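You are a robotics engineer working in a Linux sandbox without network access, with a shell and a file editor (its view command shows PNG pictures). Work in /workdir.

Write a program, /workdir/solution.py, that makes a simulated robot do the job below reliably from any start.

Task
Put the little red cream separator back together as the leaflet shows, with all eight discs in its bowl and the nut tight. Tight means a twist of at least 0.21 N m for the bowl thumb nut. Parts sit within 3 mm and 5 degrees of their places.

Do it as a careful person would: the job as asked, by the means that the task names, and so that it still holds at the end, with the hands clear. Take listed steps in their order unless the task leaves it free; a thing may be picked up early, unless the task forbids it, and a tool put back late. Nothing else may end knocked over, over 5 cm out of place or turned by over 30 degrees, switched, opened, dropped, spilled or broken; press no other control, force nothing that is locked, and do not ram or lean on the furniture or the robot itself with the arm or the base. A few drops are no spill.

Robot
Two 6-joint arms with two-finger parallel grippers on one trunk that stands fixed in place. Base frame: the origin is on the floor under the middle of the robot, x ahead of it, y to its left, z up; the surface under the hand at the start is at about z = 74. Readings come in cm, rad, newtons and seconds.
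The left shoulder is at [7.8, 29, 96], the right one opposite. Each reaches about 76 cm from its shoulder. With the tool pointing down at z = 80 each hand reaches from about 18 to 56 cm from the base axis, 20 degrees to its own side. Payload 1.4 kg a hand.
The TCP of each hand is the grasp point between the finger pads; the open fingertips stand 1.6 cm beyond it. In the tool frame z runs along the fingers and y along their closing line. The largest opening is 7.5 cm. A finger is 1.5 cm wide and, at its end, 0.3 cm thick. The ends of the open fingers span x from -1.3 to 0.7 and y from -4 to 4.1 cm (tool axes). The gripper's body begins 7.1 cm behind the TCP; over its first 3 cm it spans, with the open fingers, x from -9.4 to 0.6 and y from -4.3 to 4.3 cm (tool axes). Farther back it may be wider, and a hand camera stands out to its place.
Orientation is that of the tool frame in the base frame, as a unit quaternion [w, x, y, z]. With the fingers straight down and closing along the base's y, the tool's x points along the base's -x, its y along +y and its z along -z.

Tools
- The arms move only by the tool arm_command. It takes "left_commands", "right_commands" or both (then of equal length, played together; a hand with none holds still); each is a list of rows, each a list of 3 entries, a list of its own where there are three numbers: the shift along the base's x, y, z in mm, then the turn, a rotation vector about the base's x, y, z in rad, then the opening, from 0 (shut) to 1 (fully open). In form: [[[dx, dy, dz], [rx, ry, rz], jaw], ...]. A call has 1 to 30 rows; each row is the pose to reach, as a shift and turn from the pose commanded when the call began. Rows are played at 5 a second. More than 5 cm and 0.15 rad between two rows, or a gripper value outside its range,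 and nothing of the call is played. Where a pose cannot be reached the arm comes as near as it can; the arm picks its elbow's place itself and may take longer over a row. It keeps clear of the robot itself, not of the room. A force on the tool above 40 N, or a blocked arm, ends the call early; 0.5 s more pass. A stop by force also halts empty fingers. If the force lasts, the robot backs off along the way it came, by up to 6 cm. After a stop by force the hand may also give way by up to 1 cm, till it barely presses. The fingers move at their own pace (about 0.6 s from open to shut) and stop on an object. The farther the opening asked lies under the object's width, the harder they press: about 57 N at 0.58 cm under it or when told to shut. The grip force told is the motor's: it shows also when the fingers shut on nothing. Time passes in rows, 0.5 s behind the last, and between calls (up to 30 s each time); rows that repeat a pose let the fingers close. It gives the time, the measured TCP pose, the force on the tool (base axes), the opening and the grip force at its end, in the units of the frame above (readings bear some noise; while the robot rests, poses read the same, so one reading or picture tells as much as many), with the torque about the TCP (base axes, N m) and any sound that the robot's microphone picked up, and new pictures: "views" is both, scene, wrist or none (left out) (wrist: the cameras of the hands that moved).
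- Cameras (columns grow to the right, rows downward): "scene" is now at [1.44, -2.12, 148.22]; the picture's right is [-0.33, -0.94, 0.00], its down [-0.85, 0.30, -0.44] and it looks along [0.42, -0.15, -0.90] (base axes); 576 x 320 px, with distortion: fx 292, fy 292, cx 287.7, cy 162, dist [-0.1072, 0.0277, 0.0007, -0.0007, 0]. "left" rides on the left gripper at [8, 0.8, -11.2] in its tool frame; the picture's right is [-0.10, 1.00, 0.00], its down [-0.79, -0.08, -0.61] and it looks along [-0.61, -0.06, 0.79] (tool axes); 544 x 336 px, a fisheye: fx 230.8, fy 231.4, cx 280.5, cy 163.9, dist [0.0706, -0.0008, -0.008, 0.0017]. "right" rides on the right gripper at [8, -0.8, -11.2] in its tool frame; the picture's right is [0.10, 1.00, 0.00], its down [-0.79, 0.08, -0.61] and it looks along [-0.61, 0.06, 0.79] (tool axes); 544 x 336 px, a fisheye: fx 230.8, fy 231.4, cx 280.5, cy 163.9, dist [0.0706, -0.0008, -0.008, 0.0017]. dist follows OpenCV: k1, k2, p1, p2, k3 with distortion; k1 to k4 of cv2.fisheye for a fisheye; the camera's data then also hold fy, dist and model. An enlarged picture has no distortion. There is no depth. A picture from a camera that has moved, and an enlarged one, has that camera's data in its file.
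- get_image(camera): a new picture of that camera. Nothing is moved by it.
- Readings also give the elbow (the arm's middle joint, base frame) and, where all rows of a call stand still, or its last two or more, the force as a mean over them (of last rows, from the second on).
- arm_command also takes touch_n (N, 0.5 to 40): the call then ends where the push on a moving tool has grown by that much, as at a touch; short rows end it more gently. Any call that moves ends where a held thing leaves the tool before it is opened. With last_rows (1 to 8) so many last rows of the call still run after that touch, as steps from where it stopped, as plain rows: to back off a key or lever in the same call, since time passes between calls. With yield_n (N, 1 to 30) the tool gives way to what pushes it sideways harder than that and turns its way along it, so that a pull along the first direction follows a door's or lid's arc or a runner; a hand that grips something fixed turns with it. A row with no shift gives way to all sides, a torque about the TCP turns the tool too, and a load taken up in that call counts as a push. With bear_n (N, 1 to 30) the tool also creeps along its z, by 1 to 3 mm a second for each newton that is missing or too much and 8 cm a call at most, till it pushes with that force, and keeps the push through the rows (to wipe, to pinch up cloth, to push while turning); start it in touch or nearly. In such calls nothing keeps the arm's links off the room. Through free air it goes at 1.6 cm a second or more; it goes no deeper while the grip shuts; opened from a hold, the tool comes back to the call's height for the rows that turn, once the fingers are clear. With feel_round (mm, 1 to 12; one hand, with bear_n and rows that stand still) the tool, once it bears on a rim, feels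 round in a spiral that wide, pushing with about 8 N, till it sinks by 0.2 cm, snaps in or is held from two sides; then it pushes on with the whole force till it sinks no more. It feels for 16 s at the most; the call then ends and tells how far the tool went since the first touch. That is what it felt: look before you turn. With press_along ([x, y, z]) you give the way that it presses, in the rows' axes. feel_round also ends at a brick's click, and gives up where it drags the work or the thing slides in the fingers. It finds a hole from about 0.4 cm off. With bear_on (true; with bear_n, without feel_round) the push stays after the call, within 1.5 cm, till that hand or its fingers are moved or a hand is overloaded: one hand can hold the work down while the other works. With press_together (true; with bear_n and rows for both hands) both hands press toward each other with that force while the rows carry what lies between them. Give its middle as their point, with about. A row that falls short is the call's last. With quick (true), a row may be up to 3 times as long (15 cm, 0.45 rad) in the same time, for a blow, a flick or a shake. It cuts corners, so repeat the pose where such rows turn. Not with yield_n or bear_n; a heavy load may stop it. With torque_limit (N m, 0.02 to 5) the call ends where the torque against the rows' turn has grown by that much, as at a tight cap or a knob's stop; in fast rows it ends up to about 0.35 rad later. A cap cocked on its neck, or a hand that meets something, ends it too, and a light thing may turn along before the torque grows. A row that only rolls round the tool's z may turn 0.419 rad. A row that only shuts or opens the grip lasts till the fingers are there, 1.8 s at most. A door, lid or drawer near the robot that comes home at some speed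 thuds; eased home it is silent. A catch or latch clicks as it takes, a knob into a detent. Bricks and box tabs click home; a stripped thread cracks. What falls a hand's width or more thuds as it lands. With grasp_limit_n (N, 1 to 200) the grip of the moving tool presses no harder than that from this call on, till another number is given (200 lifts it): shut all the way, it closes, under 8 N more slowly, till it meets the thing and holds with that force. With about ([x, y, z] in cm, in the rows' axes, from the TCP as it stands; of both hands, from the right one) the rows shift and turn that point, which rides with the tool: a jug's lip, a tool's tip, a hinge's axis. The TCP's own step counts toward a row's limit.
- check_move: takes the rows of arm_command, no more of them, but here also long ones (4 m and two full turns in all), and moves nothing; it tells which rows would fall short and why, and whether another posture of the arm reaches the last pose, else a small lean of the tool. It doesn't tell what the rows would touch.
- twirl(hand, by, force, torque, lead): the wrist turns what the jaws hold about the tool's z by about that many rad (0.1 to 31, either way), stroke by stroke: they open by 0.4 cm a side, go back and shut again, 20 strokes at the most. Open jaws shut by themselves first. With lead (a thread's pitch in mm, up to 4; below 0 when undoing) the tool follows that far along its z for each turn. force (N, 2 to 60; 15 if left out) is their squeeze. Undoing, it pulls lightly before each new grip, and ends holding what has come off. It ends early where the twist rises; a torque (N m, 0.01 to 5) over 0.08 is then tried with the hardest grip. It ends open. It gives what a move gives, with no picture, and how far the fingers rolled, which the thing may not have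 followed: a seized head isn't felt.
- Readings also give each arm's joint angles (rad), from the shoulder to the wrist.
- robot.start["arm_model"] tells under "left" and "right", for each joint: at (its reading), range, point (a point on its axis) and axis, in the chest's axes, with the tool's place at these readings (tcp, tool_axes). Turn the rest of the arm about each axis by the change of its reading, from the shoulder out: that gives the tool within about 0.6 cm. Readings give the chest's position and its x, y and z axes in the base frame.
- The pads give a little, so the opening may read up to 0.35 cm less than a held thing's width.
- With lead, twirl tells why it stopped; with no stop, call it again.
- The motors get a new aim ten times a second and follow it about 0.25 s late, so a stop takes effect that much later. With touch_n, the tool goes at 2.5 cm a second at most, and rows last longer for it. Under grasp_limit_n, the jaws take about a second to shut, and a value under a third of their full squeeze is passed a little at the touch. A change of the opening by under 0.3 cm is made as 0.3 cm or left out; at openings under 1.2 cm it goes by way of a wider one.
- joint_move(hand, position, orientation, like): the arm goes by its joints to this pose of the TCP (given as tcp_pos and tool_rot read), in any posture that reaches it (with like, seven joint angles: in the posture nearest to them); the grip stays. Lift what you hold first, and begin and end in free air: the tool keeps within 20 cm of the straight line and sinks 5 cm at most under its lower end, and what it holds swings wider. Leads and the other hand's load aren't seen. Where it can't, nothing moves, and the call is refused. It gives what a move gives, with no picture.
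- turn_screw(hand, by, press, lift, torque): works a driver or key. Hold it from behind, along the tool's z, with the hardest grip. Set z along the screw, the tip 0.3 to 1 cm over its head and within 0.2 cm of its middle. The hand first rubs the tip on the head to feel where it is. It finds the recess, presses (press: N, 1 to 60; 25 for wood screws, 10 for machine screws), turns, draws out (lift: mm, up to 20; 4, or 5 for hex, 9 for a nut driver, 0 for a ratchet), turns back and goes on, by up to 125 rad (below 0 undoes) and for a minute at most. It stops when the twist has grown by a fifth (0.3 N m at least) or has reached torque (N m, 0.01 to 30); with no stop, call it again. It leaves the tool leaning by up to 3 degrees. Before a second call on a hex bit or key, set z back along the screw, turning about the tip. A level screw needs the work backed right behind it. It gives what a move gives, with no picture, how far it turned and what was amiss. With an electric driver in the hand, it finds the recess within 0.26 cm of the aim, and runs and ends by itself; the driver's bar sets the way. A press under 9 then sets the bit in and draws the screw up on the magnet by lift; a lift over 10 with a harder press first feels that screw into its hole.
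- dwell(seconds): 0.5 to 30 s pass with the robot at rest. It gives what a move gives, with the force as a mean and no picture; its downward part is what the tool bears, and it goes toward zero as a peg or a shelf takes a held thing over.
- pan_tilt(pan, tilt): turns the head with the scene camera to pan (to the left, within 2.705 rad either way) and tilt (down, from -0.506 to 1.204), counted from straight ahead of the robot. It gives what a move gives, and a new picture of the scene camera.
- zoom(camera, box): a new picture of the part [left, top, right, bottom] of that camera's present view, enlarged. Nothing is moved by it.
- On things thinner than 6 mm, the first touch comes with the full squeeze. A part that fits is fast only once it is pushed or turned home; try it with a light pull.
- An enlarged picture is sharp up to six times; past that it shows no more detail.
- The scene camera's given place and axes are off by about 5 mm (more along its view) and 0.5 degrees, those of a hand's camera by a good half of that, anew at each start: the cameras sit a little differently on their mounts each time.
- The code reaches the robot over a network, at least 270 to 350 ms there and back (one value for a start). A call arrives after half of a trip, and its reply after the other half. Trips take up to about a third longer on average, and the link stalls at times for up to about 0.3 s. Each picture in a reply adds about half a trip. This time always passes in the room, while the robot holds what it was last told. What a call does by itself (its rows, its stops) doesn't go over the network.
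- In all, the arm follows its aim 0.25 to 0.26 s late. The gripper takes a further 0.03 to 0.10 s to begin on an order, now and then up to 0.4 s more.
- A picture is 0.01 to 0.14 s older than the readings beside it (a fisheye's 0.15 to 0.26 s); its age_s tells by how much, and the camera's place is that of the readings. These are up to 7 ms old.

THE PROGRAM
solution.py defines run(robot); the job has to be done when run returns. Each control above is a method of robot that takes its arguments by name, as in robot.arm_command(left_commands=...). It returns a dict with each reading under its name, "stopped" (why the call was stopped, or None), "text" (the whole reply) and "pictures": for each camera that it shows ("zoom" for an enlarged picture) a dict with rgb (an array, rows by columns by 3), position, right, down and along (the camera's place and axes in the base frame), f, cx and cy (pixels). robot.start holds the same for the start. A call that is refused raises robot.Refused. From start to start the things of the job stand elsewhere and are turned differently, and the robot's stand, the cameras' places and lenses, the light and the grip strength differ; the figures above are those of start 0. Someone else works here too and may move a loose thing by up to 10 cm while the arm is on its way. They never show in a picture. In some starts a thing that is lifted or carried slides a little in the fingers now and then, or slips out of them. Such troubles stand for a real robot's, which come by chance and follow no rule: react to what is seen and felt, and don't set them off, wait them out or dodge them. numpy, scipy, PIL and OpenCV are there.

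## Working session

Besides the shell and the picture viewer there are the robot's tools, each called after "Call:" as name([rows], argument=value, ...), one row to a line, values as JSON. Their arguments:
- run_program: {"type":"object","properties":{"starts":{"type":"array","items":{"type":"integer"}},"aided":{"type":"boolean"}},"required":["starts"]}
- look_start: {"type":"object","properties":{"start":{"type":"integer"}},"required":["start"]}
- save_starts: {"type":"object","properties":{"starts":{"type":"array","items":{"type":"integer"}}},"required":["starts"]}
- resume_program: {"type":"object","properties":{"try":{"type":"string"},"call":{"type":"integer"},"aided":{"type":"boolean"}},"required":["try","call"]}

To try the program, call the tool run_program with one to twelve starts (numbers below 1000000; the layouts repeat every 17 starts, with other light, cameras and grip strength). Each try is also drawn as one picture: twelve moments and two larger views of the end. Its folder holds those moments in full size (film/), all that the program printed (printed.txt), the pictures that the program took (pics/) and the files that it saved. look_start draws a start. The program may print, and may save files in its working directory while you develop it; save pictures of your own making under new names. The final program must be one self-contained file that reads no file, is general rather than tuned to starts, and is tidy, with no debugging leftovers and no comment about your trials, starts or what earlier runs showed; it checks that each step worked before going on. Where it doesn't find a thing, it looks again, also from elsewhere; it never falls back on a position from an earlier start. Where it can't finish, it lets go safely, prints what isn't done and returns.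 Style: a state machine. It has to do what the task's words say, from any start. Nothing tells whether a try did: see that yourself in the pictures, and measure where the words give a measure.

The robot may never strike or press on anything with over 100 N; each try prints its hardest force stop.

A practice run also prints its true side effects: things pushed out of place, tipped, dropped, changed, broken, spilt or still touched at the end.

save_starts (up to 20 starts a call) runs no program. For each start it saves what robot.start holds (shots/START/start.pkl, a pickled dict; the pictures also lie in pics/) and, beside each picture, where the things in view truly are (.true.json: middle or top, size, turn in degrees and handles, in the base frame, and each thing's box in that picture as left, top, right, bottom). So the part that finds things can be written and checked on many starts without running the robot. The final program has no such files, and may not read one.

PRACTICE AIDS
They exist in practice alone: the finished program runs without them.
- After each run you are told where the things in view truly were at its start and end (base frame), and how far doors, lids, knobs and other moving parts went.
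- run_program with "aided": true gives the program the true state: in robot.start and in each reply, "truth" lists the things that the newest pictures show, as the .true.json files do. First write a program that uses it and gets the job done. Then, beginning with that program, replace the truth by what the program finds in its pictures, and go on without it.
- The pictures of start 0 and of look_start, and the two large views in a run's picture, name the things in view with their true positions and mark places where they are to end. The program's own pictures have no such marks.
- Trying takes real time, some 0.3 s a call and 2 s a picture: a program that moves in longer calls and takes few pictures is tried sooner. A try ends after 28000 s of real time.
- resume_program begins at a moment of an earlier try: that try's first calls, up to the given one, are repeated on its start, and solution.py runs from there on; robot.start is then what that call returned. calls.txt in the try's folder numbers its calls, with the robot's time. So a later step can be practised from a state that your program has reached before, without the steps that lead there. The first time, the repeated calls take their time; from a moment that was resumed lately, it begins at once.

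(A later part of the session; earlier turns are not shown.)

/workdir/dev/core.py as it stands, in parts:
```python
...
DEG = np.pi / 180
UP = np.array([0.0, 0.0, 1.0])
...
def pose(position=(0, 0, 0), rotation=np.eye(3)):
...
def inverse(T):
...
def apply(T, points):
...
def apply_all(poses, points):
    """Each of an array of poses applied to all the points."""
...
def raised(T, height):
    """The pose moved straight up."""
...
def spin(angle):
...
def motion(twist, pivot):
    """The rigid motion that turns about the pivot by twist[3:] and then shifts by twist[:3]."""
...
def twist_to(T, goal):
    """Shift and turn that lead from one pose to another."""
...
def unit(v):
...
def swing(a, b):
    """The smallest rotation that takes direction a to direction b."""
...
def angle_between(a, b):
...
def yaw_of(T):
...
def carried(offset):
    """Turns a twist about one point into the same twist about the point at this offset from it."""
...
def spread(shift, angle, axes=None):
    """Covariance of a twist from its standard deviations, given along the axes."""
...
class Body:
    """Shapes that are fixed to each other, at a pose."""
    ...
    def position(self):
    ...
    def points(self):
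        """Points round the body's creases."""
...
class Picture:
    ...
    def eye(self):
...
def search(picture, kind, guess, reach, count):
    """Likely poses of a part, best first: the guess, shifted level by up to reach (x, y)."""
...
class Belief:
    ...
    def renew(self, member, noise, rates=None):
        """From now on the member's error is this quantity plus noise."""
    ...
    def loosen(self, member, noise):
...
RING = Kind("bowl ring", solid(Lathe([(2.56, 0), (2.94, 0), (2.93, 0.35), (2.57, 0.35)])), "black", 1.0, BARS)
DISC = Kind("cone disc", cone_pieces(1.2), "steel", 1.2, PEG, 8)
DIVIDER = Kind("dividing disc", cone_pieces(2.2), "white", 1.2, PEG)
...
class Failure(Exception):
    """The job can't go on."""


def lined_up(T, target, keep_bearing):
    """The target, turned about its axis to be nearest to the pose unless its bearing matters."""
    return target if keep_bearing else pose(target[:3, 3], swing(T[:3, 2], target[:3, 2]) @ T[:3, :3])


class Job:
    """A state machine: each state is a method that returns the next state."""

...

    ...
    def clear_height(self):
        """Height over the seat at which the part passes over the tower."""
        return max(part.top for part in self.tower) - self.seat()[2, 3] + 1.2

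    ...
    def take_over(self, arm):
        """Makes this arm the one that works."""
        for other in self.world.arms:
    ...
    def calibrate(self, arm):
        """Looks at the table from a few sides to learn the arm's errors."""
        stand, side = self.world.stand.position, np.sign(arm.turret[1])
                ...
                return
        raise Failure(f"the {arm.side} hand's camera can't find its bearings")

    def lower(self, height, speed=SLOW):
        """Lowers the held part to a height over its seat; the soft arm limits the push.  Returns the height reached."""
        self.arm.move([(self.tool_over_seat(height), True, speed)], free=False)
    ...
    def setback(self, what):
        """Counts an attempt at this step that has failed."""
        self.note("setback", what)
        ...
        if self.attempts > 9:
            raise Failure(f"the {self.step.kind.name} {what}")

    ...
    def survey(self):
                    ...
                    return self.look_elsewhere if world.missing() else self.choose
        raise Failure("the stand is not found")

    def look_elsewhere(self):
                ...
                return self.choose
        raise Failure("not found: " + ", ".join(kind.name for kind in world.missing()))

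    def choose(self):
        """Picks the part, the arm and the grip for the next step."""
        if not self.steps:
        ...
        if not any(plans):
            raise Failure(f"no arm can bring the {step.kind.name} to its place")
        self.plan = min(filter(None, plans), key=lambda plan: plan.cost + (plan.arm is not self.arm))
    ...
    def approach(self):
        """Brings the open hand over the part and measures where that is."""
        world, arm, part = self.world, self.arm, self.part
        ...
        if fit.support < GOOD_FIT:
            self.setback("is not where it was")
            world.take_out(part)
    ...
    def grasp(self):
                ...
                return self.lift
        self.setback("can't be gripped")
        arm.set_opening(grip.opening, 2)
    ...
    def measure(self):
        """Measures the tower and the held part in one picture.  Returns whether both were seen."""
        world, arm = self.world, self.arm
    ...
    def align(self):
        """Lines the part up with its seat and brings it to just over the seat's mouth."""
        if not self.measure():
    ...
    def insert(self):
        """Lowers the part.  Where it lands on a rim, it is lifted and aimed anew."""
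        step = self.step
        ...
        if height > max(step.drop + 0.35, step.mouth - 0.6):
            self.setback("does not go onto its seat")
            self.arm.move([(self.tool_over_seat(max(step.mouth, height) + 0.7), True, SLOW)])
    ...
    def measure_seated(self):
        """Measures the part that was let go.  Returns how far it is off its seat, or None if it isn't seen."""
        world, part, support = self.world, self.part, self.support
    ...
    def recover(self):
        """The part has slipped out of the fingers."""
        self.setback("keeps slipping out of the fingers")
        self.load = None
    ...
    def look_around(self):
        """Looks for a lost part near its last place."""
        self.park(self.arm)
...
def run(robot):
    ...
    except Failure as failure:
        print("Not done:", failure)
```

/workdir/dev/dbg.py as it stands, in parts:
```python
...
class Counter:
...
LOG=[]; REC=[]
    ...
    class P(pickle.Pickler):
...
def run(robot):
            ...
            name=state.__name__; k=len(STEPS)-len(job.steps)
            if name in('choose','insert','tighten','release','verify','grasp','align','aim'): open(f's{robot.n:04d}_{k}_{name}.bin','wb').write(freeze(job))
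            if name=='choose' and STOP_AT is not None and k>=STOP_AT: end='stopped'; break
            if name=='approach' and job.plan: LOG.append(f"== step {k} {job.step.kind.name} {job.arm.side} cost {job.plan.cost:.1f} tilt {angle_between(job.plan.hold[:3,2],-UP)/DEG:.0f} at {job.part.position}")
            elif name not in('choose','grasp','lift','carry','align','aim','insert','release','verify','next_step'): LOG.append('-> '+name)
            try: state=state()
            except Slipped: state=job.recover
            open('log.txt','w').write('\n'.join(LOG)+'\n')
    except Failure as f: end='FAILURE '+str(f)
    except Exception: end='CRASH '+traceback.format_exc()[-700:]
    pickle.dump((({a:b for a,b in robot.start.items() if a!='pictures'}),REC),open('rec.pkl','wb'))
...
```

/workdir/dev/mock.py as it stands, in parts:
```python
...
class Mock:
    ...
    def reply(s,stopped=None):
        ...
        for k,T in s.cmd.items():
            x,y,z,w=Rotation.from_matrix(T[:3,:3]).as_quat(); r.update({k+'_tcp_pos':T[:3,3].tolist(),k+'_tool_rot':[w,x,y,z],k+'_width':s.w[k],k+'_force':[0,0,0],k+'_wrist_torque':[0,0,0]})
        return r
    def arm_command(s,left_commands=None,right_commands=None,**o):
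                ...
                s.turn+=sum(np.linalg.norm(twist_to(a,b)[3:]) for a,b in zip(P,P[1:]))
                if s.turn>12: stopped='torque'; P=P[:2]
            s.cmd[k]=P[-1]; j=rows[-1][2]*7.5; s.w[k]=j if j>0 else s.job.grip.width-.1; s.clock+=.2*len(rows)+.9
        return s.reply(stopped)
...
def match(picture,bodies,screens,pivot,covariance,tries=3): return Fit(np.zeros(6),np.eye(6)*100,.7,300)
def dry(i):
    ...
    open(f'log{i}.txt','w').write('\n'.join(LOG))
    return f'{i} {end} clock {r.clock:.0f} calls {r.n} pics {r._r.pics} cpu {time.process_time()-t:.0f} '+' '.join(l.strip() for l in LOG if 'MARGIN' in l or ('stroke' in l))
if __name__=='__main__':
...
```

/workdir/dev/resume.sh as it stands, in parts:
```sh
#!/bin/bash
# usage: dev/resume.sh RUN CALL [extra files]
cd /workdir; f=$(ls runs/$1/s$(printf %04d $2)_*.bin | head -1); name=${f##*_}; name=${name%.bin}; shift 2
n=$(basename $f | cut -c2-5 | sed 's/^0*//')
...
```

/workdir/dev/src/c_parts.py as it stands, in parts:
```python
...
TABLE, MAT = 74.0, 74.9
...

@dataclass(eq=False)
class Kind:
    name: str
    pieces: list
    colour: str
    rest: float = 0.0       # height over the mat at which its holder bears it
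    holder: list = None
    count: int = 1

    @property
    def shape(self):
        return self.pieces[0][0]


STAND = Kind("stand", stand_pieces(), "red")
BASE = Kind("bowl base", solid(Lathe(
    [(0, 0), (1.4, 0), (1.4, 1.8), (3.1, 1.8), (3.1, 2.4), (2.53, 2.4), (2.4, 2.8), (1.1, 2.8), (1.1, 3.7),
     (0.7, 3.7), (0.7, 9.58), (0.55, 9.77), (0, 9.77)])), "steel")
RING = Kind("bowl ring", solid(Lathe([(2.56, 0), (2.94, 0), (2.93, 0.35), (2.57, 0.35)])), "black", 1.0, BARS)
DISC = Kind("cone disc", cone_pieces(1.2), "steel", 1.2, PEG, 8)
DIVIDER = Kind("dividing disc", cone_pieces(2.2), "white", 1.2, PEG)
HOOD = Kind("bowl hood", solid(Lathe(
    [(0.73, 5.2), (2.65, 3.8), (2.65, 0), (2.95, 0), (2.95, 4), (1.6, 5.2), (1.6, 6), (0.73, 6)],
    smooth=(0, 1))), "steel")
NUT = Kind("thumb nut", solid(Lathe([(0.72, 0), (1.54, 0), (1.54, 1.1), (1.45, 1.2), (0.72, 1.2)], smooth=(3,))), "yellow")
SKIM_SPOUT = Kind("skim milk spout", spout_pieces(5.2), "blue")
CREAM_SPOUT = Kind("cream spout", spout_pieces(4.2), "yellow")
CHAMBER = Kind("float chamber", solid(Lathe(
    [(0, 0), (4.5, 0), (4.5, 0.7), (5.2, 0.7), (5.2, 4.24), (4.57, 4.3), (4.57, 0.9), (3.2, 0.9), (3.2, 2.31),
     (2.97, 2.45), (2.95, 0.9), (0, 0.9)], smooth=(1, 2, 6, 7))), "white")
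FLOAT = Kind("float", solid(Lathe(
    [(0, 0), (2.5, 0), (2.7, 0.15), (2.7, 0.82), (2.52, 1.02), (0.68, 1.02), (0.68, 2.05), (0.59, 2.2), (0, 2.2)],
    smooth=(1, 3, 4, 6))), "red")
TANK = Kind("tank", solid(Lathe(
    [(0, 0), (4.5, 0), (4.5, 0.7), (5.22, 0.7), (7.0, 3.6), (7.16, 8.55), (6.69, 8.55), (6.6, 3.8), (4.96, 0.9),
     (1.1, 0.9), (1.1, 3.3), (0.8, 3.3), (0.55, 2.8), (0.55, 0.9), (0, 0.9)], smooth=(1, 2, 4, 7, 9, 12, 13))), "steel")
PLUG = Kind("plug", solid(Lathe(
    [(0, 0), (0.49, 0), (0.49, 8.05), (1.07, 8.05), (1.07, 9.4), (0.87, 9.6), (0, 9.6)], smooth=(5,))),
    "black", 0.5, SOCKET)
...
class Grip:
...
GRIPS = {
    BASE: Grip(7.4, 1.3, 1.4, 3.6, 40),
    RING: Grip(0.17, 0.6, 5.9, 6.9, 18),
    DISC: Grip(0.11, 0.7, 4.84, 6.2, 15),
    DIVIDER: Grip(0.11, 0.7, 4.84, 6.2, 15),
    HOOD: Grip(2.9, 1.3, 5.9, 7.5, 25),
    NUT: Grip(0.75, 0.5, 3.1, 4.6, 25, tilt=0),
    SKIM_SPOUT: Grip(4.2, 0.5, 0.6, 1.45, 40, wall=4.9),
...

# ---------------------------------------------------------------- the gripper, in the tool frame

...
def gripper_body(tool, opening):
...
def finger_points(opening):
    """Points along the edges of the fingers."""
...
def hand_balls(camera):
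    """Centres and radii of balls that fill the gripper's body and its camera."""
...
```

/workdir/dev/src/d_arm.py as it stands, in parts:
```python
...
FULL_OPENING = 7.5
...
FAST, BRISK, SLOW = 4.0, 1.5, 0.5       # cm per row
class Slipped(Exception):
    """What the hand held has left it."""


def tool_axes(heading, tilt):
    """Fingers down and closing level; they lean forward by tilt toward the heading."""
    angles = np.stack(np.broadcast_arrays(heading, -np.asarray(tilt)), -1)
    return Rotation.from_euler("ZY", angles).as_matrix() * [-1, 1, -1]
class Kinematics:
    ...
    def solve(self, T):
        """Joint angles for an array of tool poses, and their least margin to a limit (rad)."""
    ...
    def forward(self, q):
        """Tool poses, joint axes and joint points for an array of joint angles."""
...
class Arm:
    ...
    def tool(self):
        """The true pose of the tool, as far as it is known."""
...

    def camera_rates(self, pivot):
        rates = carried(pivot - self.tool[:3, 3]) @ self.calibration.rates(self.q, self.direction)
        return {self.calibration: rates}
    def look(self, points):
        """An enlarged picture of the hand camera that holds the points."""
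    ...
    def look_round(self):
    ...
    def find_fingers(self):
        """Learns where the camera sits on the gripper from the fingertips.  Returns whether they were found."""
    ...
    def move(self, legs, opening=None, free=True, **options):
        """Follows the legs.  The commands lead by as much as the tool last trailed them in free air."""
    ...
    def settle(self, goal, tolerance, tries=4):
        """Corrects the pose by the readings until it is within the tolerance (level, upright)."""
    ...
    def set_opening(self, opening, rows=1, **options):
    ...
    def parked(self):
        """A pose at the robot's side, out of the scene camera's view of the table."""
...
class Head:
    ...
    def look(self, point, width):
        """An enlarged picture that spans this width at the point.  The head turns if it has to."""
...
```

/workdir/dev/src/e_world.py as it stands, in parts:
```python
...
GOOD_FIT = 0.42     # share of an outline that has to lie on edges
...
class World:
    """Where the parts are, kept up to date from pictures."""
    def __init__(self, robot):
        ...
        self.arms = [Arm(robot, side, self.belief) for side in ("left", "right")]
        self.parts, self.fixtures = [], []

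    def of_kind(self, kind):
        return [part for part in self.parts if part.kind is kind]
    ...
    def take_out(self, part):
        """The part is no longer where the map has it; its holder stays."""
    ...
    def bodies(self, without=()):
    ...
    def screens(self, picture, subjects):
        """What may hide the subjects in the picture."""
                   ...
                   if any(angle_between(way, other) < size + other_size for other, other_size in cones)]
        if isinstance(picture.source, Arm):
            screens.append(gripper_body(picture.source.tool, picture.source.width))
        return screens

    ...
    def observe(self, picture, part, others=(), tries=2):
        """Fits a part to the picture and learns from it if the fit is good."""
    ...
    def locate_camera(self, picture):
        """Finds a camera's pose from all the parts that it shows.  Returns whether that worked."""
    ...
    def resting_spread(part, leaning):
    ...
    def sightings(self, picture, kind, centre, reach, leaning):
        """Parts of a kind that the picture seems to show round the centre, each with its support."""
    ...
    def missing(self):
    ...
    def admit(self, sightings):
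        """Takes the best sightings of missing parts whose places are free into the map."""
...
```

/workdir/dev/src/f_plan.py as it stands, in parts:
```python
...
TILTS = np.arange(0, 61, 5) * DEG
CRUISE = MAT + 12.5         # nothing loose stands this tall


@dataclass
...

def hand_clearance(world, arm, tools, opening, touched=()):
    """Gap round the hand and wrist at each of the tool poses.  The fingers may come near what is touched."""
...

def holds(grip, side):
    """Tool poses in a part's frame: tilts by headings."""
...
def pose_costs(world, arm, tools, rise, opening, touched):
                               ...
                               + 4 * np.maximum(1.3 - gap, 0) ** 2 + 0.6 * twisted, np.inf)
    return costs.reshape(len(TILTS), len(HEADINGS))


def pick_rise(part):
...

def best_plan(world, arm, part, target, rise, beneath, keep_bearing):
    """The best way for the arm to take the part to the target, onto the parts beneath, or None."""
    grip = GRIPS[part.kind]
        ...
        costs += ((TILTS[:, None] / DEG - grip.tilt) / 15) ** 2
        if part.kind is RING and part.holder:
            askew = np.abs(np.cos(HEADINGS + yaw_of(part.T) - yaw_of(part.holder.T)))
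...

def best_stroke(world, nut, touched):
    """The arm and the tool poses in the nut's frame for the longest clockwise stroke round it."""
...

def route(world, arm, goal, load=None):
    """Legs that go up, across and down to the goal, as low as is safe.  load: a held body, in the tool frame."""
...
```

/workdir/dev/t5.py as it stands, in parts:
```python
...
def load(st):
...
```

View /workdir/dev/out/a.png

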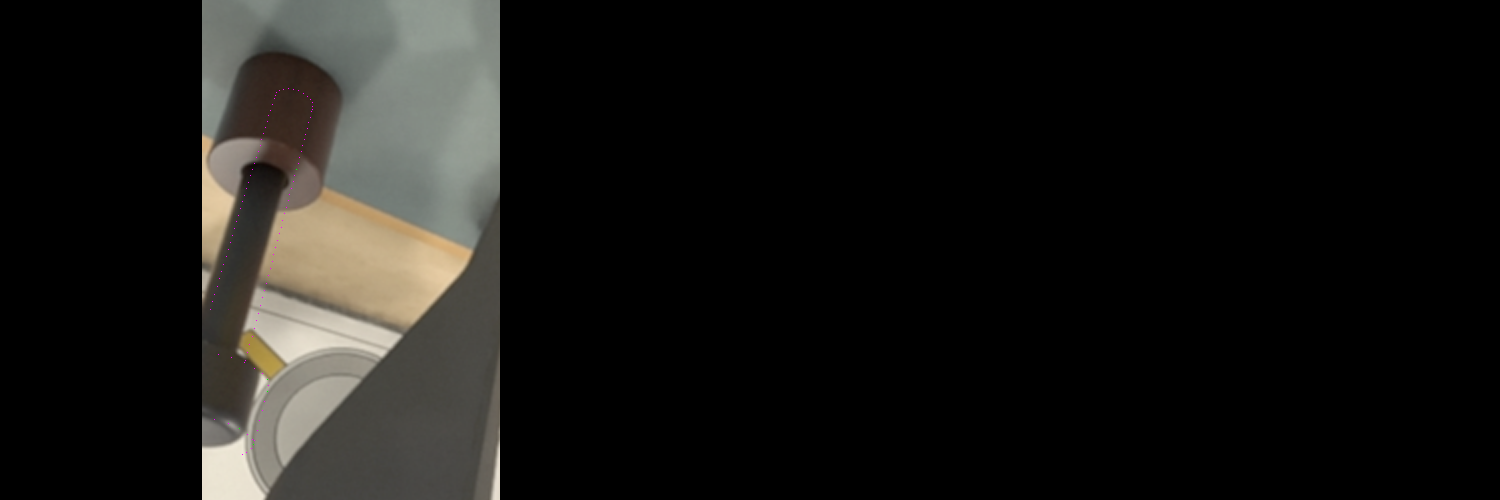

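```bash
cd /workdir/dev; python3 - <<'E'
s=open('src/c_parts.py').read()
a=s.index('@dataclass\nclass Step'); b=s.index('# ---------------------------------------------------------------- the gripper')
s=s[:a]+'''@dataclass
class Step:
    kind: Kind
    on: Kind                # the part that guides it
    height: float           # of its seat over that part's foot
    mouth: float            # height over the seat at which it lands if it is out of line
    floor: float = None     # where the fingertips reach under the part: how low they may come over the seat
    bearing: float = None   # direction of a spout's tube, from the stand's front
    play: float = 0.25      # how far it may seem to be over or under its seat


STEPS = [
    Step(BASE, STAND, 6.4, 1.4),
    Step(RING, BASE, 2.4, 0.7, floor=0.1, play=0.18),
    *[Step(DISC, BASE, 2.9 + 0.388 * k, 6.2 - 0.388 * k, floor=0.3, play=0.45) for k in range(8)],
    Step(DIVIDER, BASE, 6.0, 3.1, floor=0.3, play=0.45),
    Step(HOOD, BASE, 2.8, 3.4),
    Step(NUT, BASE, 9.7, 0.3, play=0.3),
    Step(SKIM_SPOUT, STAND, 8.3, 0.7, bearing=-60 * DEG),
    Step(CREAM_SPOUT, SKIM_SPOUT, 4.5, 0.7, bearing=60 * DEG),
    Step(CHAMBER, CREAM_SPOUT, 3.5, 0.7),
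    Step(FLOAT, CHAMBER, 0.9, 1.5),
    Step(TANK, CHAMBER, 3.6, 0.7),
    Step(PLUG, TANK, 0.9, 2.4),
]
THREAD = 0.9        # how far the nut runs down from the top of the thread
TIGHT = 0.3         # N m


'''+s[b:]
s=s.replace("RING: Grip(0.17, 0.6, 5.9, 6.9, 18)","RING: Grip(0.17, 0.5, 5.9, 6.9, 18)")
s=s.replace("NUT: Grip(0.75, 0.5, 3.1, 4.6, 25, tilt=0)","NUT: Grip(0.75, 0.5, 3.1, 5.0, 25, tilt=0)")
open('src/c_parts.py','w').write(s)

s=open('src/d_arm.py').read()
s=s.replace('''    """What the hand held has left it."""
''','''    """What the hand held has left it."""


class Blocked(Exception):
    """An arm has not got to where it was sent."""
''')
s=s.replace('''    def camera_rates(self, pivot):
        rates = carried(pivot - self.tool''','''    def balls(self, tools):
        """Centres, for each of the tool poses, and radii of balls that fill the hand and the wrist."""
        balls = hand_balls(self.mount)
        joints = self.kinematics.forward(self.kinematics.solve(tools)[0])[2]
        links = np.stack([joints[:, 4], joints[:, 3], (2 * joints[:, 3] + joints[:, 2]) / 3], 1)
        return np.concatenate([apply_all(tools, balls[:, :3]), links], 1), np.r_[balls[:, 3] + 0.3, [5.0] * 3]

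    def camera_rates(self, pivot):
        rates = carried(pivot - self.tool''')
open('src/d_arm.py','w').write(s)

s=open('src/e_world.py').read()
s=s.replace('''        self.parts, self.fixtures = [], []
''','''        self.parts, self.fixtures = [], []
        self.bracing = None     # the arm that holds the bowl still
''')
s=s.replace('''        if isinstance(picture.source, Arm):
            screens.append(gripper_body(picture.source.tool, picture.source.width))
        return screens''','''        hands = [arm for arm in self.arms if arm in (picture.source, self.bracing)]
        return screens + [gripper_body(arm.tool, arm.width) for arm in hands]''')
open('src/e_world.py','w').write(s)

s=open('src/f_plan.py').read()
s=s.replace('''CRUISE = MAT + 12.5         # nothing loose stands this tall
''','''CRUISE = MAT + 12.5         # nothing loose stands this tall
DECK = (16.5, 86.5)         # front and top of the plate that bears the arms
''')
a=s.index('def hand_clearance'); b=s.index('def holds')
s=s[:a]+'''def robot_clearance(world, arm, points, radii):
    """For each row of points, the least gap between balls round them and the rest of the robot."""
    gaps = [np.maximum(points[..., 0] - DECK[0], points[..., 2] - DECK[1]),
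            np.maximum(np.linalg.norm((points - arm.turret)[..., :2], axis=-1) - 5.5, points[..., 2] - 101)]
    other = world.bracing
    if other not in (None, arm):
        (centres,), sizes = other.balls(other.tool[None])
        fingers = apply(other.tool, finger_points(other.width))
        centres, sizes = np.vstack([centres, fingers]), np.r_[sizes, np.full(len(fingers), 0.3)]
        gaps.append((np.linalg.norm(points[..., None, :] - centres, axis=-1) - sizes).min(-1))
    return (np.min(gaps, 0) - radii).min(-1)


def hand_clearance(world, arm, tools, opening, touched=()):
    """Gap round the hand and wrist at each of the tool poses.  The fingers may come near what is touched."""
    centres, radii = arm.balls(tools)
    fingers = apply_all(tools, finger_points(opening))
    return np.min([clearance(world, centres, radii), clearance(world, fingers, without=touched),
                   robot_clearance(world, arm, centres, radii), robot_clearance(world, arm, fingers, 0.0),
                   (centres[..., 2] - radii).min(1) - MAT], 0)


'''+s[b:]
s=s.replace('''    return costs.reshape(len(TILTS), len(HEADINGS))
''','''    return costs.reshape(-1, len(HEADINGS))
''')
s=s.replace('''def best_plan(world, arm, part, target, rise, beneath, keep_bearing):
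    """The best way for the arm to take the part to the target, onto the parts beneath, or None."""''','''def best_plan(world, arm, part, target, rise, beneath, keep_bearing, failed):
    """The best way for the arm to take the part to the target, onto the parts beneath, or None.

    Grips like those of the plans that have failed count as worse.
    """''')
s=s.replace('''        if part.kind is RING and part.holder:''','''        for plan in failed:
            alike = np.linalg.norm(tools[:, :3, :3] - plan.hold[:3, :3], axis=(1, 2)) < 0.5
            costs += 2.0 * (plan.arm is arm) * alike.reshape(costs.shape)
        if part.kind is RING and part.holder:''')
a=s.index('def best_stroke'); b=s.index('def route')
s=s[:a]+'''def best_brace(world, arm, hood):
    """The cost and the tool pose, in the hood's frame, for holding the hood from the side."""
    headings, tilts = np.meshgrid(HEADINGS, np.array([80, 85, 90]) * DEG)
    tools = pose(UP * 3.0, tool_axes(headings.ravel(), tilts.ravel()))
    costs = pose_costs(world, arm, hood.T @ tools, 5.0, FULL_OPENING, [hood]).ravel()
    return costs.min(), tools[costs.argmin()]


def best_stroke(world, arm, nut, touched):
    """The worth and the tool poses, in the nut's frame, of the arm's best clockwise stroke round the nut."""
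    grip, best = GRIPS[NUT], (0.0, None)
    tools = holds(grip, 1).reshape(len(TILTS), len(HEADINGS), 4, 4)[TILTS < 40 * DEG]
    costs = pose_costs(world, arm, nut @ tools.reshape(-1, 4, 4), 2.5, grip.opening, touched)
    for tilt, first in zip(*np.nonzero(costs < 6)):
        turns = np.arange(first, first - 19, -1)
        turns = turns[:np.r_[costs[tilt, turns] < 6, False].argmin()]
        worth = (len(turns) - 1) * (1 - 0.08 * costs[tilt, turns].mean()) * np.cos(TILTS[tilt])
        best = max(best, (worth, tools[tilt, turns]), key=lambda option: option[0])
    return best


'''+s[b:]
open('src/f_plan.py','w').write(s)
E
cat > src/g_job.py <<'E'

# ---------------------------------------------------------------- the job

class Failure(Exception):
    """The job can't go on."""


def lined_up(T, target, keep_bearing):
    """The target, turned about its axis to be nearest to the pose unless its bearing matters."""
    return target if keep_bearing else pose(target[:3, 3], swing(T[:3, 2], target[:3, 2]) @ T[:3, :3])


class Job:
    """A state machine: each state is a method that returns the next state."""

    def __init__(self, robot):
        self.robot = robot
        self.world = World(robot)
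        self.steps = list(STEPS)
        self.arm = self.part = self.plan = None
        self.load = None            # the held part, in the tool frame
        self.stroke = None          # tool poses round the nut
        self.attempts, self.failed_plans = 0, []

    def note(self, *what):
        pass

    @property
    def step(self):
        return self.steps[0]

    @property
    def grip(self):
        return GRIPS[self.step.kind]

    @property
    def tower(self):
        return [part for part in self.world.parts if part.seated]

    @property
    def support(self):
        return self.world.of_kind(self.step.on)[0]

    @property
    def held(self):
        pieces = self.load.pieces
        if self.part.kind is RING:      # it may be squashed between the fingers
            across, squash = self.plan.hold[:3, 1], 1 - (self.arm.width + 0.15) / (2 * RING.shape.radius)
            pieces = [(RING.shape, pose(rotation=np.eye(3) - squash * np.outer(across, across)))]
        return Body(pieces, self.arm.tool @ self.load.T)

    def seat(self, height=0.0):
        """Where the part of this step belongs, or a pose that much higher."""
        seat = self.support.T @ pose(UP * (self.step.height + height))
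        if self.step.bearing is not None:
            seat = seat @ spin(yaw_of(self.world.stand.T) + self.step.bearing - yaw_of(seat))
        return seat

    def clear_height(self):
        """Height over the seat at which the part passes over the tower."""
        return max(part.top for part in self.tower) - self.seat()[2, 3] + 1.2

    def tool_over_seat(self, height):
        return lined_up(self.held.T, self.seat(height), self.step.bearing is not None) @ inverse(self.load.T)

    def grips(self):
        """Tells by the opening whether the fingers are shut on the part."""
        width = self.arm.width
        return -0.45 < width - self.grip.width < 0.25 or self.part.kind is RING and 2.0 < width < 6.0

    def setback(self, what):
        """Counts an attempt at this step that has failed."""
        self.note("setback", what)
        self.attempts += 1
        if self.attempts > 11:
            raise Failure(f"the {self.step.kind.name} {what}")

    # ------------------------------------------------------------ moves

    def travel(self, arm, goal, **options):
        if arm.move(route(self.world, arm, goal, self.load if arm is self.arm else None), **options):
            raise Blocked

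    def park(self, arm):
        if np.linalg.norm((arm.tool - arm.parked())[:3, 3]) > 3:
            self.travel(arm, arm.parked())

    def take_over(self, arm):
        """Makes this arm the one that works."""
        for other in self.world.arms:
            if other not in (arm, self.world.bracing):
                self.arm = other
                self.park(other)
        self.arm = arm
        if not arm.calibrated:
            self.calibrate(arm)

    def calibrate(self, arm):
        """Looks at the table from a few sides to learn the arm's errors."""
        stand, side = self.world.stand.position, np.sign(arm.turret[1])
        height = max(body.top for body in self.world.bodies()) + 10
        fingers_found, views = False, 0
        for aside, back, turned, tilt in ((22, 8, 25, 15), (5, 9, -20, 25), (15, 14, 0, 20), (10, 5, 10, 30)):
            way = (stand + [0, side * aside, 0] - arm.turret) * [1, 1, 0]
            place = arm.turret * [1, 1, 0] + unit(way) * min(np.linalg.norm(way) - back, 44) + UP * height
            heading = np.arctan2(way[1], way[0]) - side * turned * DEG
            arm.move(route(self.world, arm, pose(place, tool_axes(heading, tilt * DEG))), FULL_OPENING)
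            fingers_found = fingers_found or arm.find_fingers()
            views += fingers_found and self.world.locate_camera(arm.look_round())
            if views == 2:
                arm.calibrated = True
                return
        raise Failure(f"the {arm.side} hand's camera can't find its bearings")

    def lower(self, height, speed=SLOW):
        """Lowers the held part to a height over its seat; the soft arm limits the push.  Returns the height reached."""
        self.arm.move([(self.tool_over_seat(height), True, speed)], free=False)
        self.note("descend", height, twist_to(self.tool_over_seat(0), self.arm.tool))
        return (self.held.position - self.seat()[:3, 3])[2]

    def let_go(self, arm, opening, rise):
        """Opens the hand and draws it up."""
        arm.set_opening(opening, 2)
        arm.move([(raised(arm.tool, 1.5), True, SLOW), (raised(arm.tool, rise), True, BRISK)])

    # ------------------------------------------------------------ measurements

    def measure_held(self):
        """Measures the tower and the held part in one picture.  Returns whether both were seen."""
        world, arm = self.world, self.arm
        if not self.grips():
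            raise Slipped
        rim = [part for part in self.tower if part.kind.shape.radius > 5][-1]
        crown = rim.points()
        picture = arm.look(np.vstack([self.held.points(), crown[crown[:, 2] > rim.top - 0.5]]))
        fits = [world.observe(picture, part, [self.held]) for part in dict.fromkeys([rim, self.support, self.tower[-1]])]
        pivot = apply(arm.tool, self.plan.contact)
        for scale in (1, 3):
            prior = spread(np.array([0.2, 0.04, 0.2]) * scale, np.array([1, 3, 1]) * scale * DEG, arm.tool[:3, :3])
            fit = match(picture, [self.held], world.screens(picture, [self.held]), pivot, prior, tries=3)
            if fit.support > GOOD_FIT:
                self.load.T = inverse(arm.tool) @ motion(fit.twist, pivot) @ self.held.T
                break
        self.note("measure", picture, fits, fit)
        return fit.support > GOOD_FIT and any(fit.support > GOOD_FIT for fit in fits)

    def measure_placed(self):
        """Measures the part that was let go.  Returns how far it is off its seat, or None if it isn't seen."""
        world, part = self.world, self.part
        rim = [other for other in self.tower if other.kind.shape.radius > 5][-1]
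        crown = rim.points()
        picture = self.arm.look(np.vstack([part.points(), crown[crown[:, 2] > rim.top - 0.5]]))
        if part in world.parts:
            world.parts.remove(part)
        for mark in dict.fromkeys([rim, self.support, self.tower[-1]]):
            world.observe(picture, mark, [part])
        world.parts.append(part)
        for scale in (1, 3):
            turns = 3 * DEG if len(part.pieces) > 1 else 0.01 * DEG
            noise = spread(np.array([0.12, 0.12, 0.25]) * scale, [2 * DEG * scale, 2 * DEG * scale, turns])
            world.belief.renew(part, noise, self.support.rates(part.position))
            fit = world.observe(picture, part, tries=3)
            if fit.support > GOOD_FIT:
                break
        miss = twist_to(lined_up(part.T, self.seat(), self.step.bearing is not None), part.T)
        self.note("verify", picture, fit, miss)
        return miss if fit.support > GOOD_FIT else None

    # ------------------------------------------------------------ states: finding the parts

    def survey(self):
        world = self.world
        for arm in world.arms:
            arm.move([(arm.parked(), False, FAST)])
        for pan in (-0.15, 0.5, -0.8):
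            for guess in search(world.head.aim(pan, 1.0), STAND, pose((45, 0, MAT)), (30, 55), 2):
                centre = guess[:3, 3]
                pictures = [world.head.look(centre + [1, 0, 1], 60)]
                world.admit(world.sightings(pictures[0], STAND, centre, (6, 6), False))
                if world.parts:
                    world.stand.seated = True
                    pictures += [world.head.look(centre + [1, aside, 1], 60) for aside in (27, -32)]
                    world.find_in(pictures, centre, (28, 56))
                    return self.look_elsewhere if world.missing() else self.choose
        raise Failure("the stand is not found")

    def look_around(self):
        """Looks for a lost part near its last place."""
        if self.part in self.world.parts:
            self.world.take_out(self.part)
        self.park(self.arm)
        centre = self.part.position * [1, 1, 0] + UP * MAT
        picture = self.world.head.look(centre, 50)
        found = self.world.find_in([picture], centre, (14, 14))
        self.note("around", picture, found)
        return self.choose if found else self.look_elsewhere

    def look_elsewhere(self):
        world = self.world
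        for offset in ((-14, 34), (14, 34), (-14, -42), (12, -42), (-14, 0), (14, 0), (0, 58), (0, -64)):
            centre = world.stand.position + (*offset, 1)
            if world.find_in([world.head.look(centre, 60)], centre, (20, 30)):
                return self.choose
        raise Failure("not found: " + ", ".join(kind.name for kind in world.missing()))

    # ------------------------------------------------------------ states: taking a part to its seat

    def choose(self):
        """Picks the part, the arm and the grip for the next step."""
        if not self.steps:
            return self.finish
        world, step = self.world, self.step
        parts = [part for part in world.of_kind(step.kind) if not part.seated]
        self.part = min(parts, key=lambda part: np.linalg.norm(part.position - world.stand.position))
        lowest = 0.0 if step.floor is None else step.floor + self.grip.depth - self.grip.height
        plans = [best_plan(world, arm, self.part, self.seat(lowest), self.clear_height() - lowest + 0.5, self.tower,
                           step.bearing is not None, self.failed_plans) for arm in world.arms]
        if not any(plans):
            raise Failure(f"no arm can bring the {step.kind.name} to its place")
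        self.plan = min(filter(None, plans), key=lambda plan: plan.cost + (plan.arm is not self.arm))
        ready = self.plan.arm.calibrated
        self.take_over(self.plan.arm)
        return self.approach if ready else self.choose

    def approach(self):
        """Brings the open hand over the part and measures where that is."""
        world, arm, part = self.world, self.arm, self.part
        self.travel(arm, raised(part.T @ self.plan.hold, pick_rise(part)), opening=self.grip.opening)
        picture = arm.look(part.points())
        fit = world.observe(picture, part, tries=3)
        self.note("approach", picture, fit)
        if fit.support < GOOD_FIT:
            self.setback("is not where it was")
            self.failed_plans.append(self.plan)
            return self.look_around
        return self.grasp

    def grasp(self):
        world, arm, part, grip = self.world, self.arm, self.part, self.grip
        goal = part.T @ self.plan.hold
        high, low = [part.T @ raised(self.plan.hold, height)
                     for height in (pick_rise(part) - 0.5, part.kind.shape.height - grip.height + grip.depth + 0.4)]
        if arm.move([(high, True, BRISK), (low, True, BRISK)]):
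            raise Blocked
        arm.settle(low, (0.2, 0.6))
        arm.move([(goal, True, 0.8)], free=False)
        self.note("descend", twist_to(goal, arm.tool))
        if arm.tool[2, 3] - goal[2, 3] < 0.7:
            arm.settle(goal, (0.12, 0.2), 2)
            self.note("at grip", twist_to(goal, arm.tool))
            arm.set_opening(0, 2, grasp_limit_n=grip.force)
            self.note("closed", arm.width)
            if self.grips():
                return self.lift
        self.setback("can't be gripped")
        self.failed_plans.append(self.plan)
        self.let_go(arm, grip.opening, pick_rise(part))
        world.belief.loosen(part, world.resting_spread(part, True))
        return self.choose

    def lift(self):
        world, arm, part = self.world, self.arm, self.part
        world.take_out(part)
        contact = self.plan.contact
        slip = apply(inverse(arm.tool) @ part.T @ self.plan.hold, contact) - contact
        self.load = Body(part.pieces, pose(slip * [1, 0, 1]) @ inverse(self.plan.hold))
        arm.move([(raised(arm.tool, pick_rise(part)), True, 1.0)])
        self.note("lifted", arm.width)
        if not self.grips():
            raise Slipped
        return self.carry

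    def carry(self):
        target = lined_up(self.plan.target, self.seat(self.clear_height()), self.step.bearing is not None)
        self.travel(self.arm, target @ inverse(self.load.T))
        return self.align

    def align(self):
        """Lines the part up with its seat and brings it to just over the seat's mouth."""
        if not self.measure_held():
            self.setback("is not seen over its seat")
            return self.put_back
        self.arm.move([(self.tool_over_seat(self.clear_height() - 0.3), True, SLOW),
                       (self.tool_over_seat(self.step.mouth + 0.8), True, 1.0)])
        return self.aim

    def aim(self):
        height = self.step.mouth + 0.8
        for _ in range(3):
            self.measure_held()
            miss = twist_to(self.held.T, self.tool_over_seat(height) @ self.load.T)
            self.arm.settle(self.tool_over_seat(height), (0.07, 0.35))
            self.note("aim", miss, twist_to(self.held.T, self.tool_over_seat(height) @ self.load.T))
            if np.linalg.norm(miss[:2]) < 0.4 and np.linalg.norm(miss[3:]) < 3 * DEG:
                break
        return self.insert

    def insert(self):
        """Lowers the part.  Where it lands on a rim, it is lifted and aimed anew."""
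        step = self.step
        if step.floor is None:
            stages = [(-0.5, np.clip(step.mouth / 2, 0.35, 0.6))]
        else:
            under = self.held.position[2] - apply(self.arm.tool, finger_points(self.arm.width))[:, 2].min()
            lowest = step.floor + max(under, 0)
            stages = [(lowest, lowest + 0.9)]
        if step.mouth - 1.1 > stages[0][0] + 0.5:
            stages.insert(0, (step.mouth - 1.1, step.mouth - 0.5))
        for (height, bar), speed in zip(stages, (SLOW, 1.0)):
            reached = self.lower(height, speed)
            if reached > bar:
                self.setback("does not go onto its seat")
                self.arm.move([(self.tool_over_seat(max(step.mouth, reached) + 0.8), True, SLOW)])
                return self.aim
        if step.kind is RING:
            self.arm.settle(self.tool_over_seat(height), (0.1, 0.2), 2)
            self.note("settled", twist_to(self.tool_over_seat(0), self.arm.tool))
        return self.release

    def release(self):
        self.part.T = lined_up(self.held.T, self.seat(), False)
        rise = max(self.clear_height() + 0.5 - (self.held.position - self.part.position)[2], pick_rise(self.part))
        self.load = None
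        self.let_go(self.arm, self.grip.opening, rise)
        return self.verify

    def verify(self):
        """Looks whether the part sits on its seat; if not, it is taken up again."""
        miss = self.measure_placed()
        if miss is None:
            self.setback("is not seen on its seat")
            return self.look_around
        if (np.linalg.norm(miss[:2]) > 0.3 or abs(miss[2]) > self.step.play
                or np.linalg.norm(miss[3:5]) > 4 * DEG or abs(miss[5]) > 3 * DEG):
            self.setback("does not sit right")
            return self.choose
        return self.brace if self.part.kind is NUT else self.next_step

    def next_step(self):
        self.part.seated = True
        self.attempts, self.failed_plans = 0, []
        self.steps.pop(0)
        return self.choose

    # ------------------------------------------------------------ states: tightening the nut

    def nut_frame(self):
        """The pose of the nut for which the fingers are set; they cover it all along the thread."""
        return self.seat(0.2 - THREAD)

    def brace(self):
        """One hand takes hold of the hood, for the bowl spins freely on its spindle."""
        world, hood = self.world, self.world.of_kind(HOOD)[0]
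        options = []
        for arm, turner in (world.arms, world.arms[::-1]):
            cost, hold = best_brace(world, arm, hood)
            worth, _ = best_stroke(world, turner, self.nut_frame(), self.tower + [self.part])
            options.append((worth - 0.5 * cost if worth else -np.inf, arm, turner, hold))
        worth, arm, turner, hold = max(options, key=lambda option: option[0])
        self.note("brace", arm.side, worth, angle_between(hold[:3, 2], -UP) / DEG)
        if worth == -np.inf:
            raise Failure("the hands can't get at the bowl to tighten the nut")
        if not turner.calibrated:
            self.take_over(turner)
        self.take_over(arm)
        for height in (5.0, 2.0):
            self.travel(arm, raised(hood.T @ hold, height), opening=FULL_OPENING)
            picture = arm.look(np.vstack([hood.points(), self.part.points(), raised(hood.T, -3)[:3, 3]]))
            fits = [world.observe(picture, part, tries=3) for part in (world.stand, hood)]
            self.note("hover", picture, fits)
        arm.move([(hood.T @ hold, True, 0.8)])
        arm.settle(hood.T @ hold, (0.08, 0.3))
        self.note("at grip", twist_to(hood.T @ hold, arm.tool))
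        arm.set_opening(0, 2, grasp_limit_n=30)
        self.note("closed", arm.width, twist_to(hood.T @ hold, arm.tool))
        world.bracing = arm
        if abs(arm.width - GRIPS[HOOD].width) > 0.45:
            self.setback("can't be tightened: the bowl is not held")
            self.unbrace()
            return self.brace
        arm.move([(raised(hood.T @ hold, -0.6), True, SLOW)], free=False)
        self.note("descend", twist_to(hood.T @ hold, arm.tool))
        self.arm = turner
        return self.reach_nut

    def unbrace(self):
        arm = self.world.bracing
        arm.move([(arm.tool, True, SLOW)], free=False)
        self.let_go(arm, FULL_OPENING, 7.0)
        self.world.bracing = None

    def reach_nut(self):
        _, self.stroke = best_stroke(self.world, self.arm, self.nut_frame(), self.tower + [self.part])
        if self.stroke is None:
            raise Failure("the hands can't get at the bowl to tighten the nut")
        self.note("stroke", self.arm.side, len(self.stroke), angle_between(self.stroke[0][:3, 2], -UP) / DEG)
        self.travel(self.arm, raised(self.nut_frame() @ self.stroke[0], 3.5), opening=self.grip.opening)
        self.measure_placed()
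        return self.screw

    def twist(self, force, torque, speed, steps=None):
        """One stroke and the way back.  Returns the angle after which the torque was reached, or None."""
        arm, tools = self.arm, self.nut_frame() @ self.stroke[:steps]
        arm.move([(tools[0], True, 0.8)])
        arm.settle(tools[0], (0.12, 0.25), 2)
        arm.set_opening(0, 2, grasp_limit_n=force)
        self.note("closed", arm.width, arm.reply[arm.side + "_wrist_torque"])
        stopped = arm.move([(raised(tool, -0.5), True, speed) for tool in tools], free=False, torque_limit=torque)
        reached = int(np.argmin([np.linalg.norm(twist_to(arm.tool, tool)[3:]) for tool in tools]))
        self.note("twist", reached, arm.reply[arm.side + "_wrist_torque"], twist_to(tools[reached], arm.tool),
                  arm.reply[self.world.bracing.side + "_wrist_torque"])
        arm.set_opening(self.grip.opening, 2)
        arm.move([(tool, True, FAST) for tool in tools[reached::-1]])
        return reached * 10 * DEG if stopped else None

    def screw(self):
        """Runs the nut down the thread."""
        for count in range(30):
            if self.twist(12, 0.15, FAST) is not None:
                break
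            if count % 2 == 0:
                self.measure_placed()
        self.measure_placed()
        return self.tighten

    def tighten(self):
        for torque in (TIGHT, TIGHT):
            self.twist(35, torque, 1.0)
        self.measure_placed()
        self.arm.move([(raised(self.arm.tool, 4.0), True, BRISK)])
        self.park(self.arm)
        self.unbrace()
        return self.next_step

    # ------------------------------------------------------------ states: troubles and the end

    def recover(self):
        """The part has slipped out of the fingers."""
        self.setback("keeps slipping out of the fingers")
        if self.load:
            self.part.T, self.load = self.held.T, None
        self.let_go(self.arm, self.grip.opening, 2.0)
        return self.look_around

    def back_off(self):
        """The arm has met something or its own limits."""
        self.setback("can't be reached")
        self.arm.move([(raised(self.arm.tool, 3.0), True, BRISK)])
        if self.load:
            return self.carry
        self.failed_plans.append(self.plan)
        return self.choose

    def put_back(self):
        """Sets the held part down where it was taken."""
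        arm, part = self.arm, self.part
        goal = lined_up(part.T, part.T, True) @ inverse(self.load.T)
        arm.move(route(self.world, arm, raised(goal, pick_rise(part)), self.load))
        arm.settle(raised(goal, pick_rise(part)), (0.1, 0.4))
        arm.move([(goal, True, SLOW)], free=False)
        self.load = None
        self.let_go(arm, self.grip.opening, pick_rise(part))
        self.world.parts.append(part)
        self.world.belief.loosen(part, self.world.resting_spread(part, True))
        self.failed_plans.append(self.plan)
        return self.choose

    def finish(self):
        for arm in self.world.arms:
            self.park(arm)
        return None


def run(robot):
    job = Job(robot)
    state = job.survey
    try:
        while state:
            try:
                state = state()
            except Slipped:
                state = job.recover
            except Blocked:
                state = job.back_off
    except Failure as failure:
        print("Not done:", failure)
E
python3 - <<'E'
s=open('dbg.py').read()
s=s.replace("            except Slipped: state=job.recover\n","            except Slipped: state=job.recover\n            except Blocked: state=job.back_off; LOG.append('   '+' | '.join(l for l in job.arm.reply['text'].split('\\n') if 'reach' in l)[:200])\n")
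s=s.replace("if name in('choose','insert','tighten','release','verify','grasp','align','aim')","if name in('choose','insert','tighten','release','verify','grasp','align','aim','brace','reach_nut','screw')")
s=s.replace("f's{robot.n:04d}_{k}_{name}.bin'","f's{robot.n:04d}_{k}-{name}.bin'")
open('dbg.py','w').write(s)
s=open('resume.sh').read()
s=s.replace("name=${f##*_}","name=${f##*-}")
open('resume.sh','w').write(s)
s=open('mock.py').read()
s=s.replace("s.w[k]=j if j>0 else s.job.grip.width-.1","s.w[k]=j if j>0 else 5.7 if s.job.step.kind is NUT and abs(P[-1][2,2])<.3 else s.job.grip.width-.1")
s=s.replace("if s.turn>12","if s.turn>37").replace("or ('stroke' in l))","or 'stroke' in l or 'brace ' in l or 'setback' in l)")
open('mock.py','w').write(s)
E
./build.sh dev/dbg.py; OMP_NUM_THREADS=1 python3 mock.py
```

```text
Still running in the background as job /tmp/bash_jobs.1000/039485cceea7 (pid 5149).
```

```bash
ls -la /tmp/mock | head -30; ps aux | grep mock | head
```

```text
total 3748
drwxr-xr-x 2 agent agent 20480 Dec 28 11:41 .
drwxrwxrwt 5 root  root   4096 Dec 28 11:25 ..
-rw-r--r-- 1 agent agent 19485 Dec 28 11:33 log0.txt
-rw-r--r-- 1 agent agent 21896 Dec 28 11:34 log1.txt
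-rw-r--r-- 1 agent agent 19528 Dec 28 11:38 log10.txt
-rw-r--r-- 1 agent agent 21956 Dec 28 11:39 log11.txt
-rw-r--r-- 1 agent agent 19350 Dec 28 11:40 log12.txt
-rw-r--r-- 1 agent agent 21133 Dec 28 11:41 log13.txt
-rw-r--r-- 1 agent agent 19584 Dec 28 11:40 log15.txt
-rw-r--r-- 1 agent agent 19724 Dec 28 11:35 log2.txt
-rw-r--r-- 1 agent agent 19543 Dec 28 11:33 log3.txt
-rw-r--r-- 1 agent agent 20081 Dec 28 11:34 log4.txt
-rw-r--r-- 1 agent agent 19766 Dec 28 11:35 log5.txt
-rw-r--r-- 1 agent agent 19544 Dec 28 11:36 log6.txt
-rw-r--r-- 1 agent agent 19579 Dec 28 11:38 log7.txt
-rw-r--r-- 1 agent agent 19915 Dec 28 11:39 log8.txt
-rw-r--r-- 1 agent agent 19590 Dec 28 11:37 log9.txt
-rw-r--r-- 1 agent agent  5950 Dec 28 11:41 p0002.pkl
-rw-r--r-- 1 agent agent  5947 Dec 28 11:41 p0008.pkl
-rw-r--r-- 1 agent agent  5947 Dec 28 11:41 p0010.pkl
-rw-r--r-- 1 agent agent  5947 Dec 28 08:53 p0012.pkl
-rw-r--r-- 1 agent agent  5948 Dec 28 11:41 p0015.pkl
-rw-r--r-- 1 agent agent  5948 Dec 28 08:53 p0016.pkl
-rw-r--r-- 1 agent agent  5950 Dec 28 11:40 p0017.pkl
-rw-r--r-- 1 agent agent  5950 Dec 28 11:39 p0018.pkl
-rw-r--r-- 1 agent agent  5950 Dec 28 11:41 p0019.pkl
-rw-r--r-- 1 agent agent  5947 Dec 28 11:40 p0023.pkl
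-rw-r--r-- 1 agent agent  5947 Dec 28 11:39 p0024.pkl
-rw-r--r-- 1 agent agent  5947 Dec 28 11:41 p0025.pkl
agent     5186  0.0  0.0   4320  2664 ?        S    11:41   0:00 grep mock
```

```bash
cat /tmp/bash_jobs.1000/039485cceea7/stdout | sed 's/\[[0-9]* [0-9]*s\]//g' | cut -c1-200; cat /tmp/bash_jobs.1000/039485cceea7/stderr; grep -h '^==' /tmp/mock/log{0,14}.txt | awk '{printf "%s;", $0}' | sed 's/== //g; s/cone disc/d/g; s/cost //g; s/tilt //g'
```

```text
0 ok clock 904 calls 396 pics 88 cpu 64  brace left 16.87 80.00  stroke right 17 15.00
1 ok clock 971 calls 480 pics 96 cpu 64 MARGIN -0.02 MARGIN -0.02  brace left 9.15 80.00  stroke right 4 30.00 MARGIN -0.02 MARGIN -0.02 MARGIN -0.02 MARGIN -0.02
2 ok clock 932 calls 407 pics 89 cpu 71 MARGIN -0.02  brace left 16.27 80.00  stroke right 15 15.00
3 ok clock 895 calls 397 pics 88 cpu 71  brace left 17.19 80.00  stroke right 16 5.00
4 ok clock 931 calls 410 pics 89 cpu 70 MARGIN -0.02 MARGIN -0.02  brace left 15.68 80.00  stroke right 14 15.00
5 ok clock 936 calls 410 pics 89 cpu 72 MARGIN -0.02  brace left 16.27 80.00  stroke right 15 15.00
6 ok clock 893 calls 399 pics 88 cpu 73  brace left 16.74 80.00  stroke right 16 5.00
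7 ok clock 893 calls 398 pics 88 cpu 73  brace left 16.74 80.00  stroke right 16 5.00
8 ok clock 896 calls 402 pics 89 cpu 73  brace left 17.18 80.00  stroke right 15 5.00
9 ok clock 883 calls 396 pics 88 cpu 73  brace left 17.19 80.00  stroke right 16 5.00
10 ok clock 895 calls 399 pics 88 cpu 73  brace left 17.17 80.00  stroke right 16 15.00
11 ok clock 980 calls 483 pics 96 cpu 69 MARGIN -0.02 MARGIN -0.02 MARGIN -0.02  brace left 8.56 80.00  stroke right 4 30.00 MARGIN -0.02 MARGIN -0.02 MARGIN -0.02 MARGIN -0.02
12 ok clock 900 calls 395 pics 88 cpu 64  brace left 16.87 80.00  stroke right 17 15.00
13 ok clock 973 calls 448 pics 93 cpu 66  brace left 13.29 80.00  stroke right 10 15.00 MARGIN -0.02
14 ok clock 978 calls 441 pics 92 cpu 65 MARGIN -0.02  brace left 12.60 80.00  stroke right 11 15.00 MARGIN -0.01 MARGIN -0.02
15 ok clock 886 calls 397 pics 88 cpu 69  brace left 16.78 80.00  stroke right 16 5.00
16 ok clock 992 calls 483 pics 96 cpu 67 MARGIN -0.02 MARGIN -0.02 MARGIN -0.02 MARGIN -0.02  brace left 9.78 80.00  stroke right 5 30.00 MARGIN -0.02 MARGIN -0.02 MARGIN -0.01 MARGIN -0.02
bowl base left 0.8 25;bowl ring left 2.0 25;d left 0.8 25;d left 0.8 25;d left 0.8 25;d left 0.9 25;d left 0.8 25;d left 1.2 25;d left 0.8 25;d left 1.7 25;dividing disc left 0.8 25;bowl hood left 1.4 30;thumb nut left 2.8 25;skim milk spout right 3.1 10;cream spout right 0.3 10;float chamber right 0.1 15;float right 0.0 20;tank right 0.0 35;plug right 0.1 40;bowl base right 0.8 25;bowl ring left 10.7 45;d right 0.0 15;d right 0.0 15;d right 0.1 15;d right 0.0 15;d right 1.4 30;d right 0.3 20;d right 4.9 45;d right 2.4 35;dividing disc right 1.4 30;bowl hood right 6.6 50;thumb nut left 10.5 45;skim milk spout right 5.9 15;cream spout right 0.7 20;float chamber right 0.3 20;float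 right 0.1 25;tank right 0.0 35;plug right 0.4 45;
```

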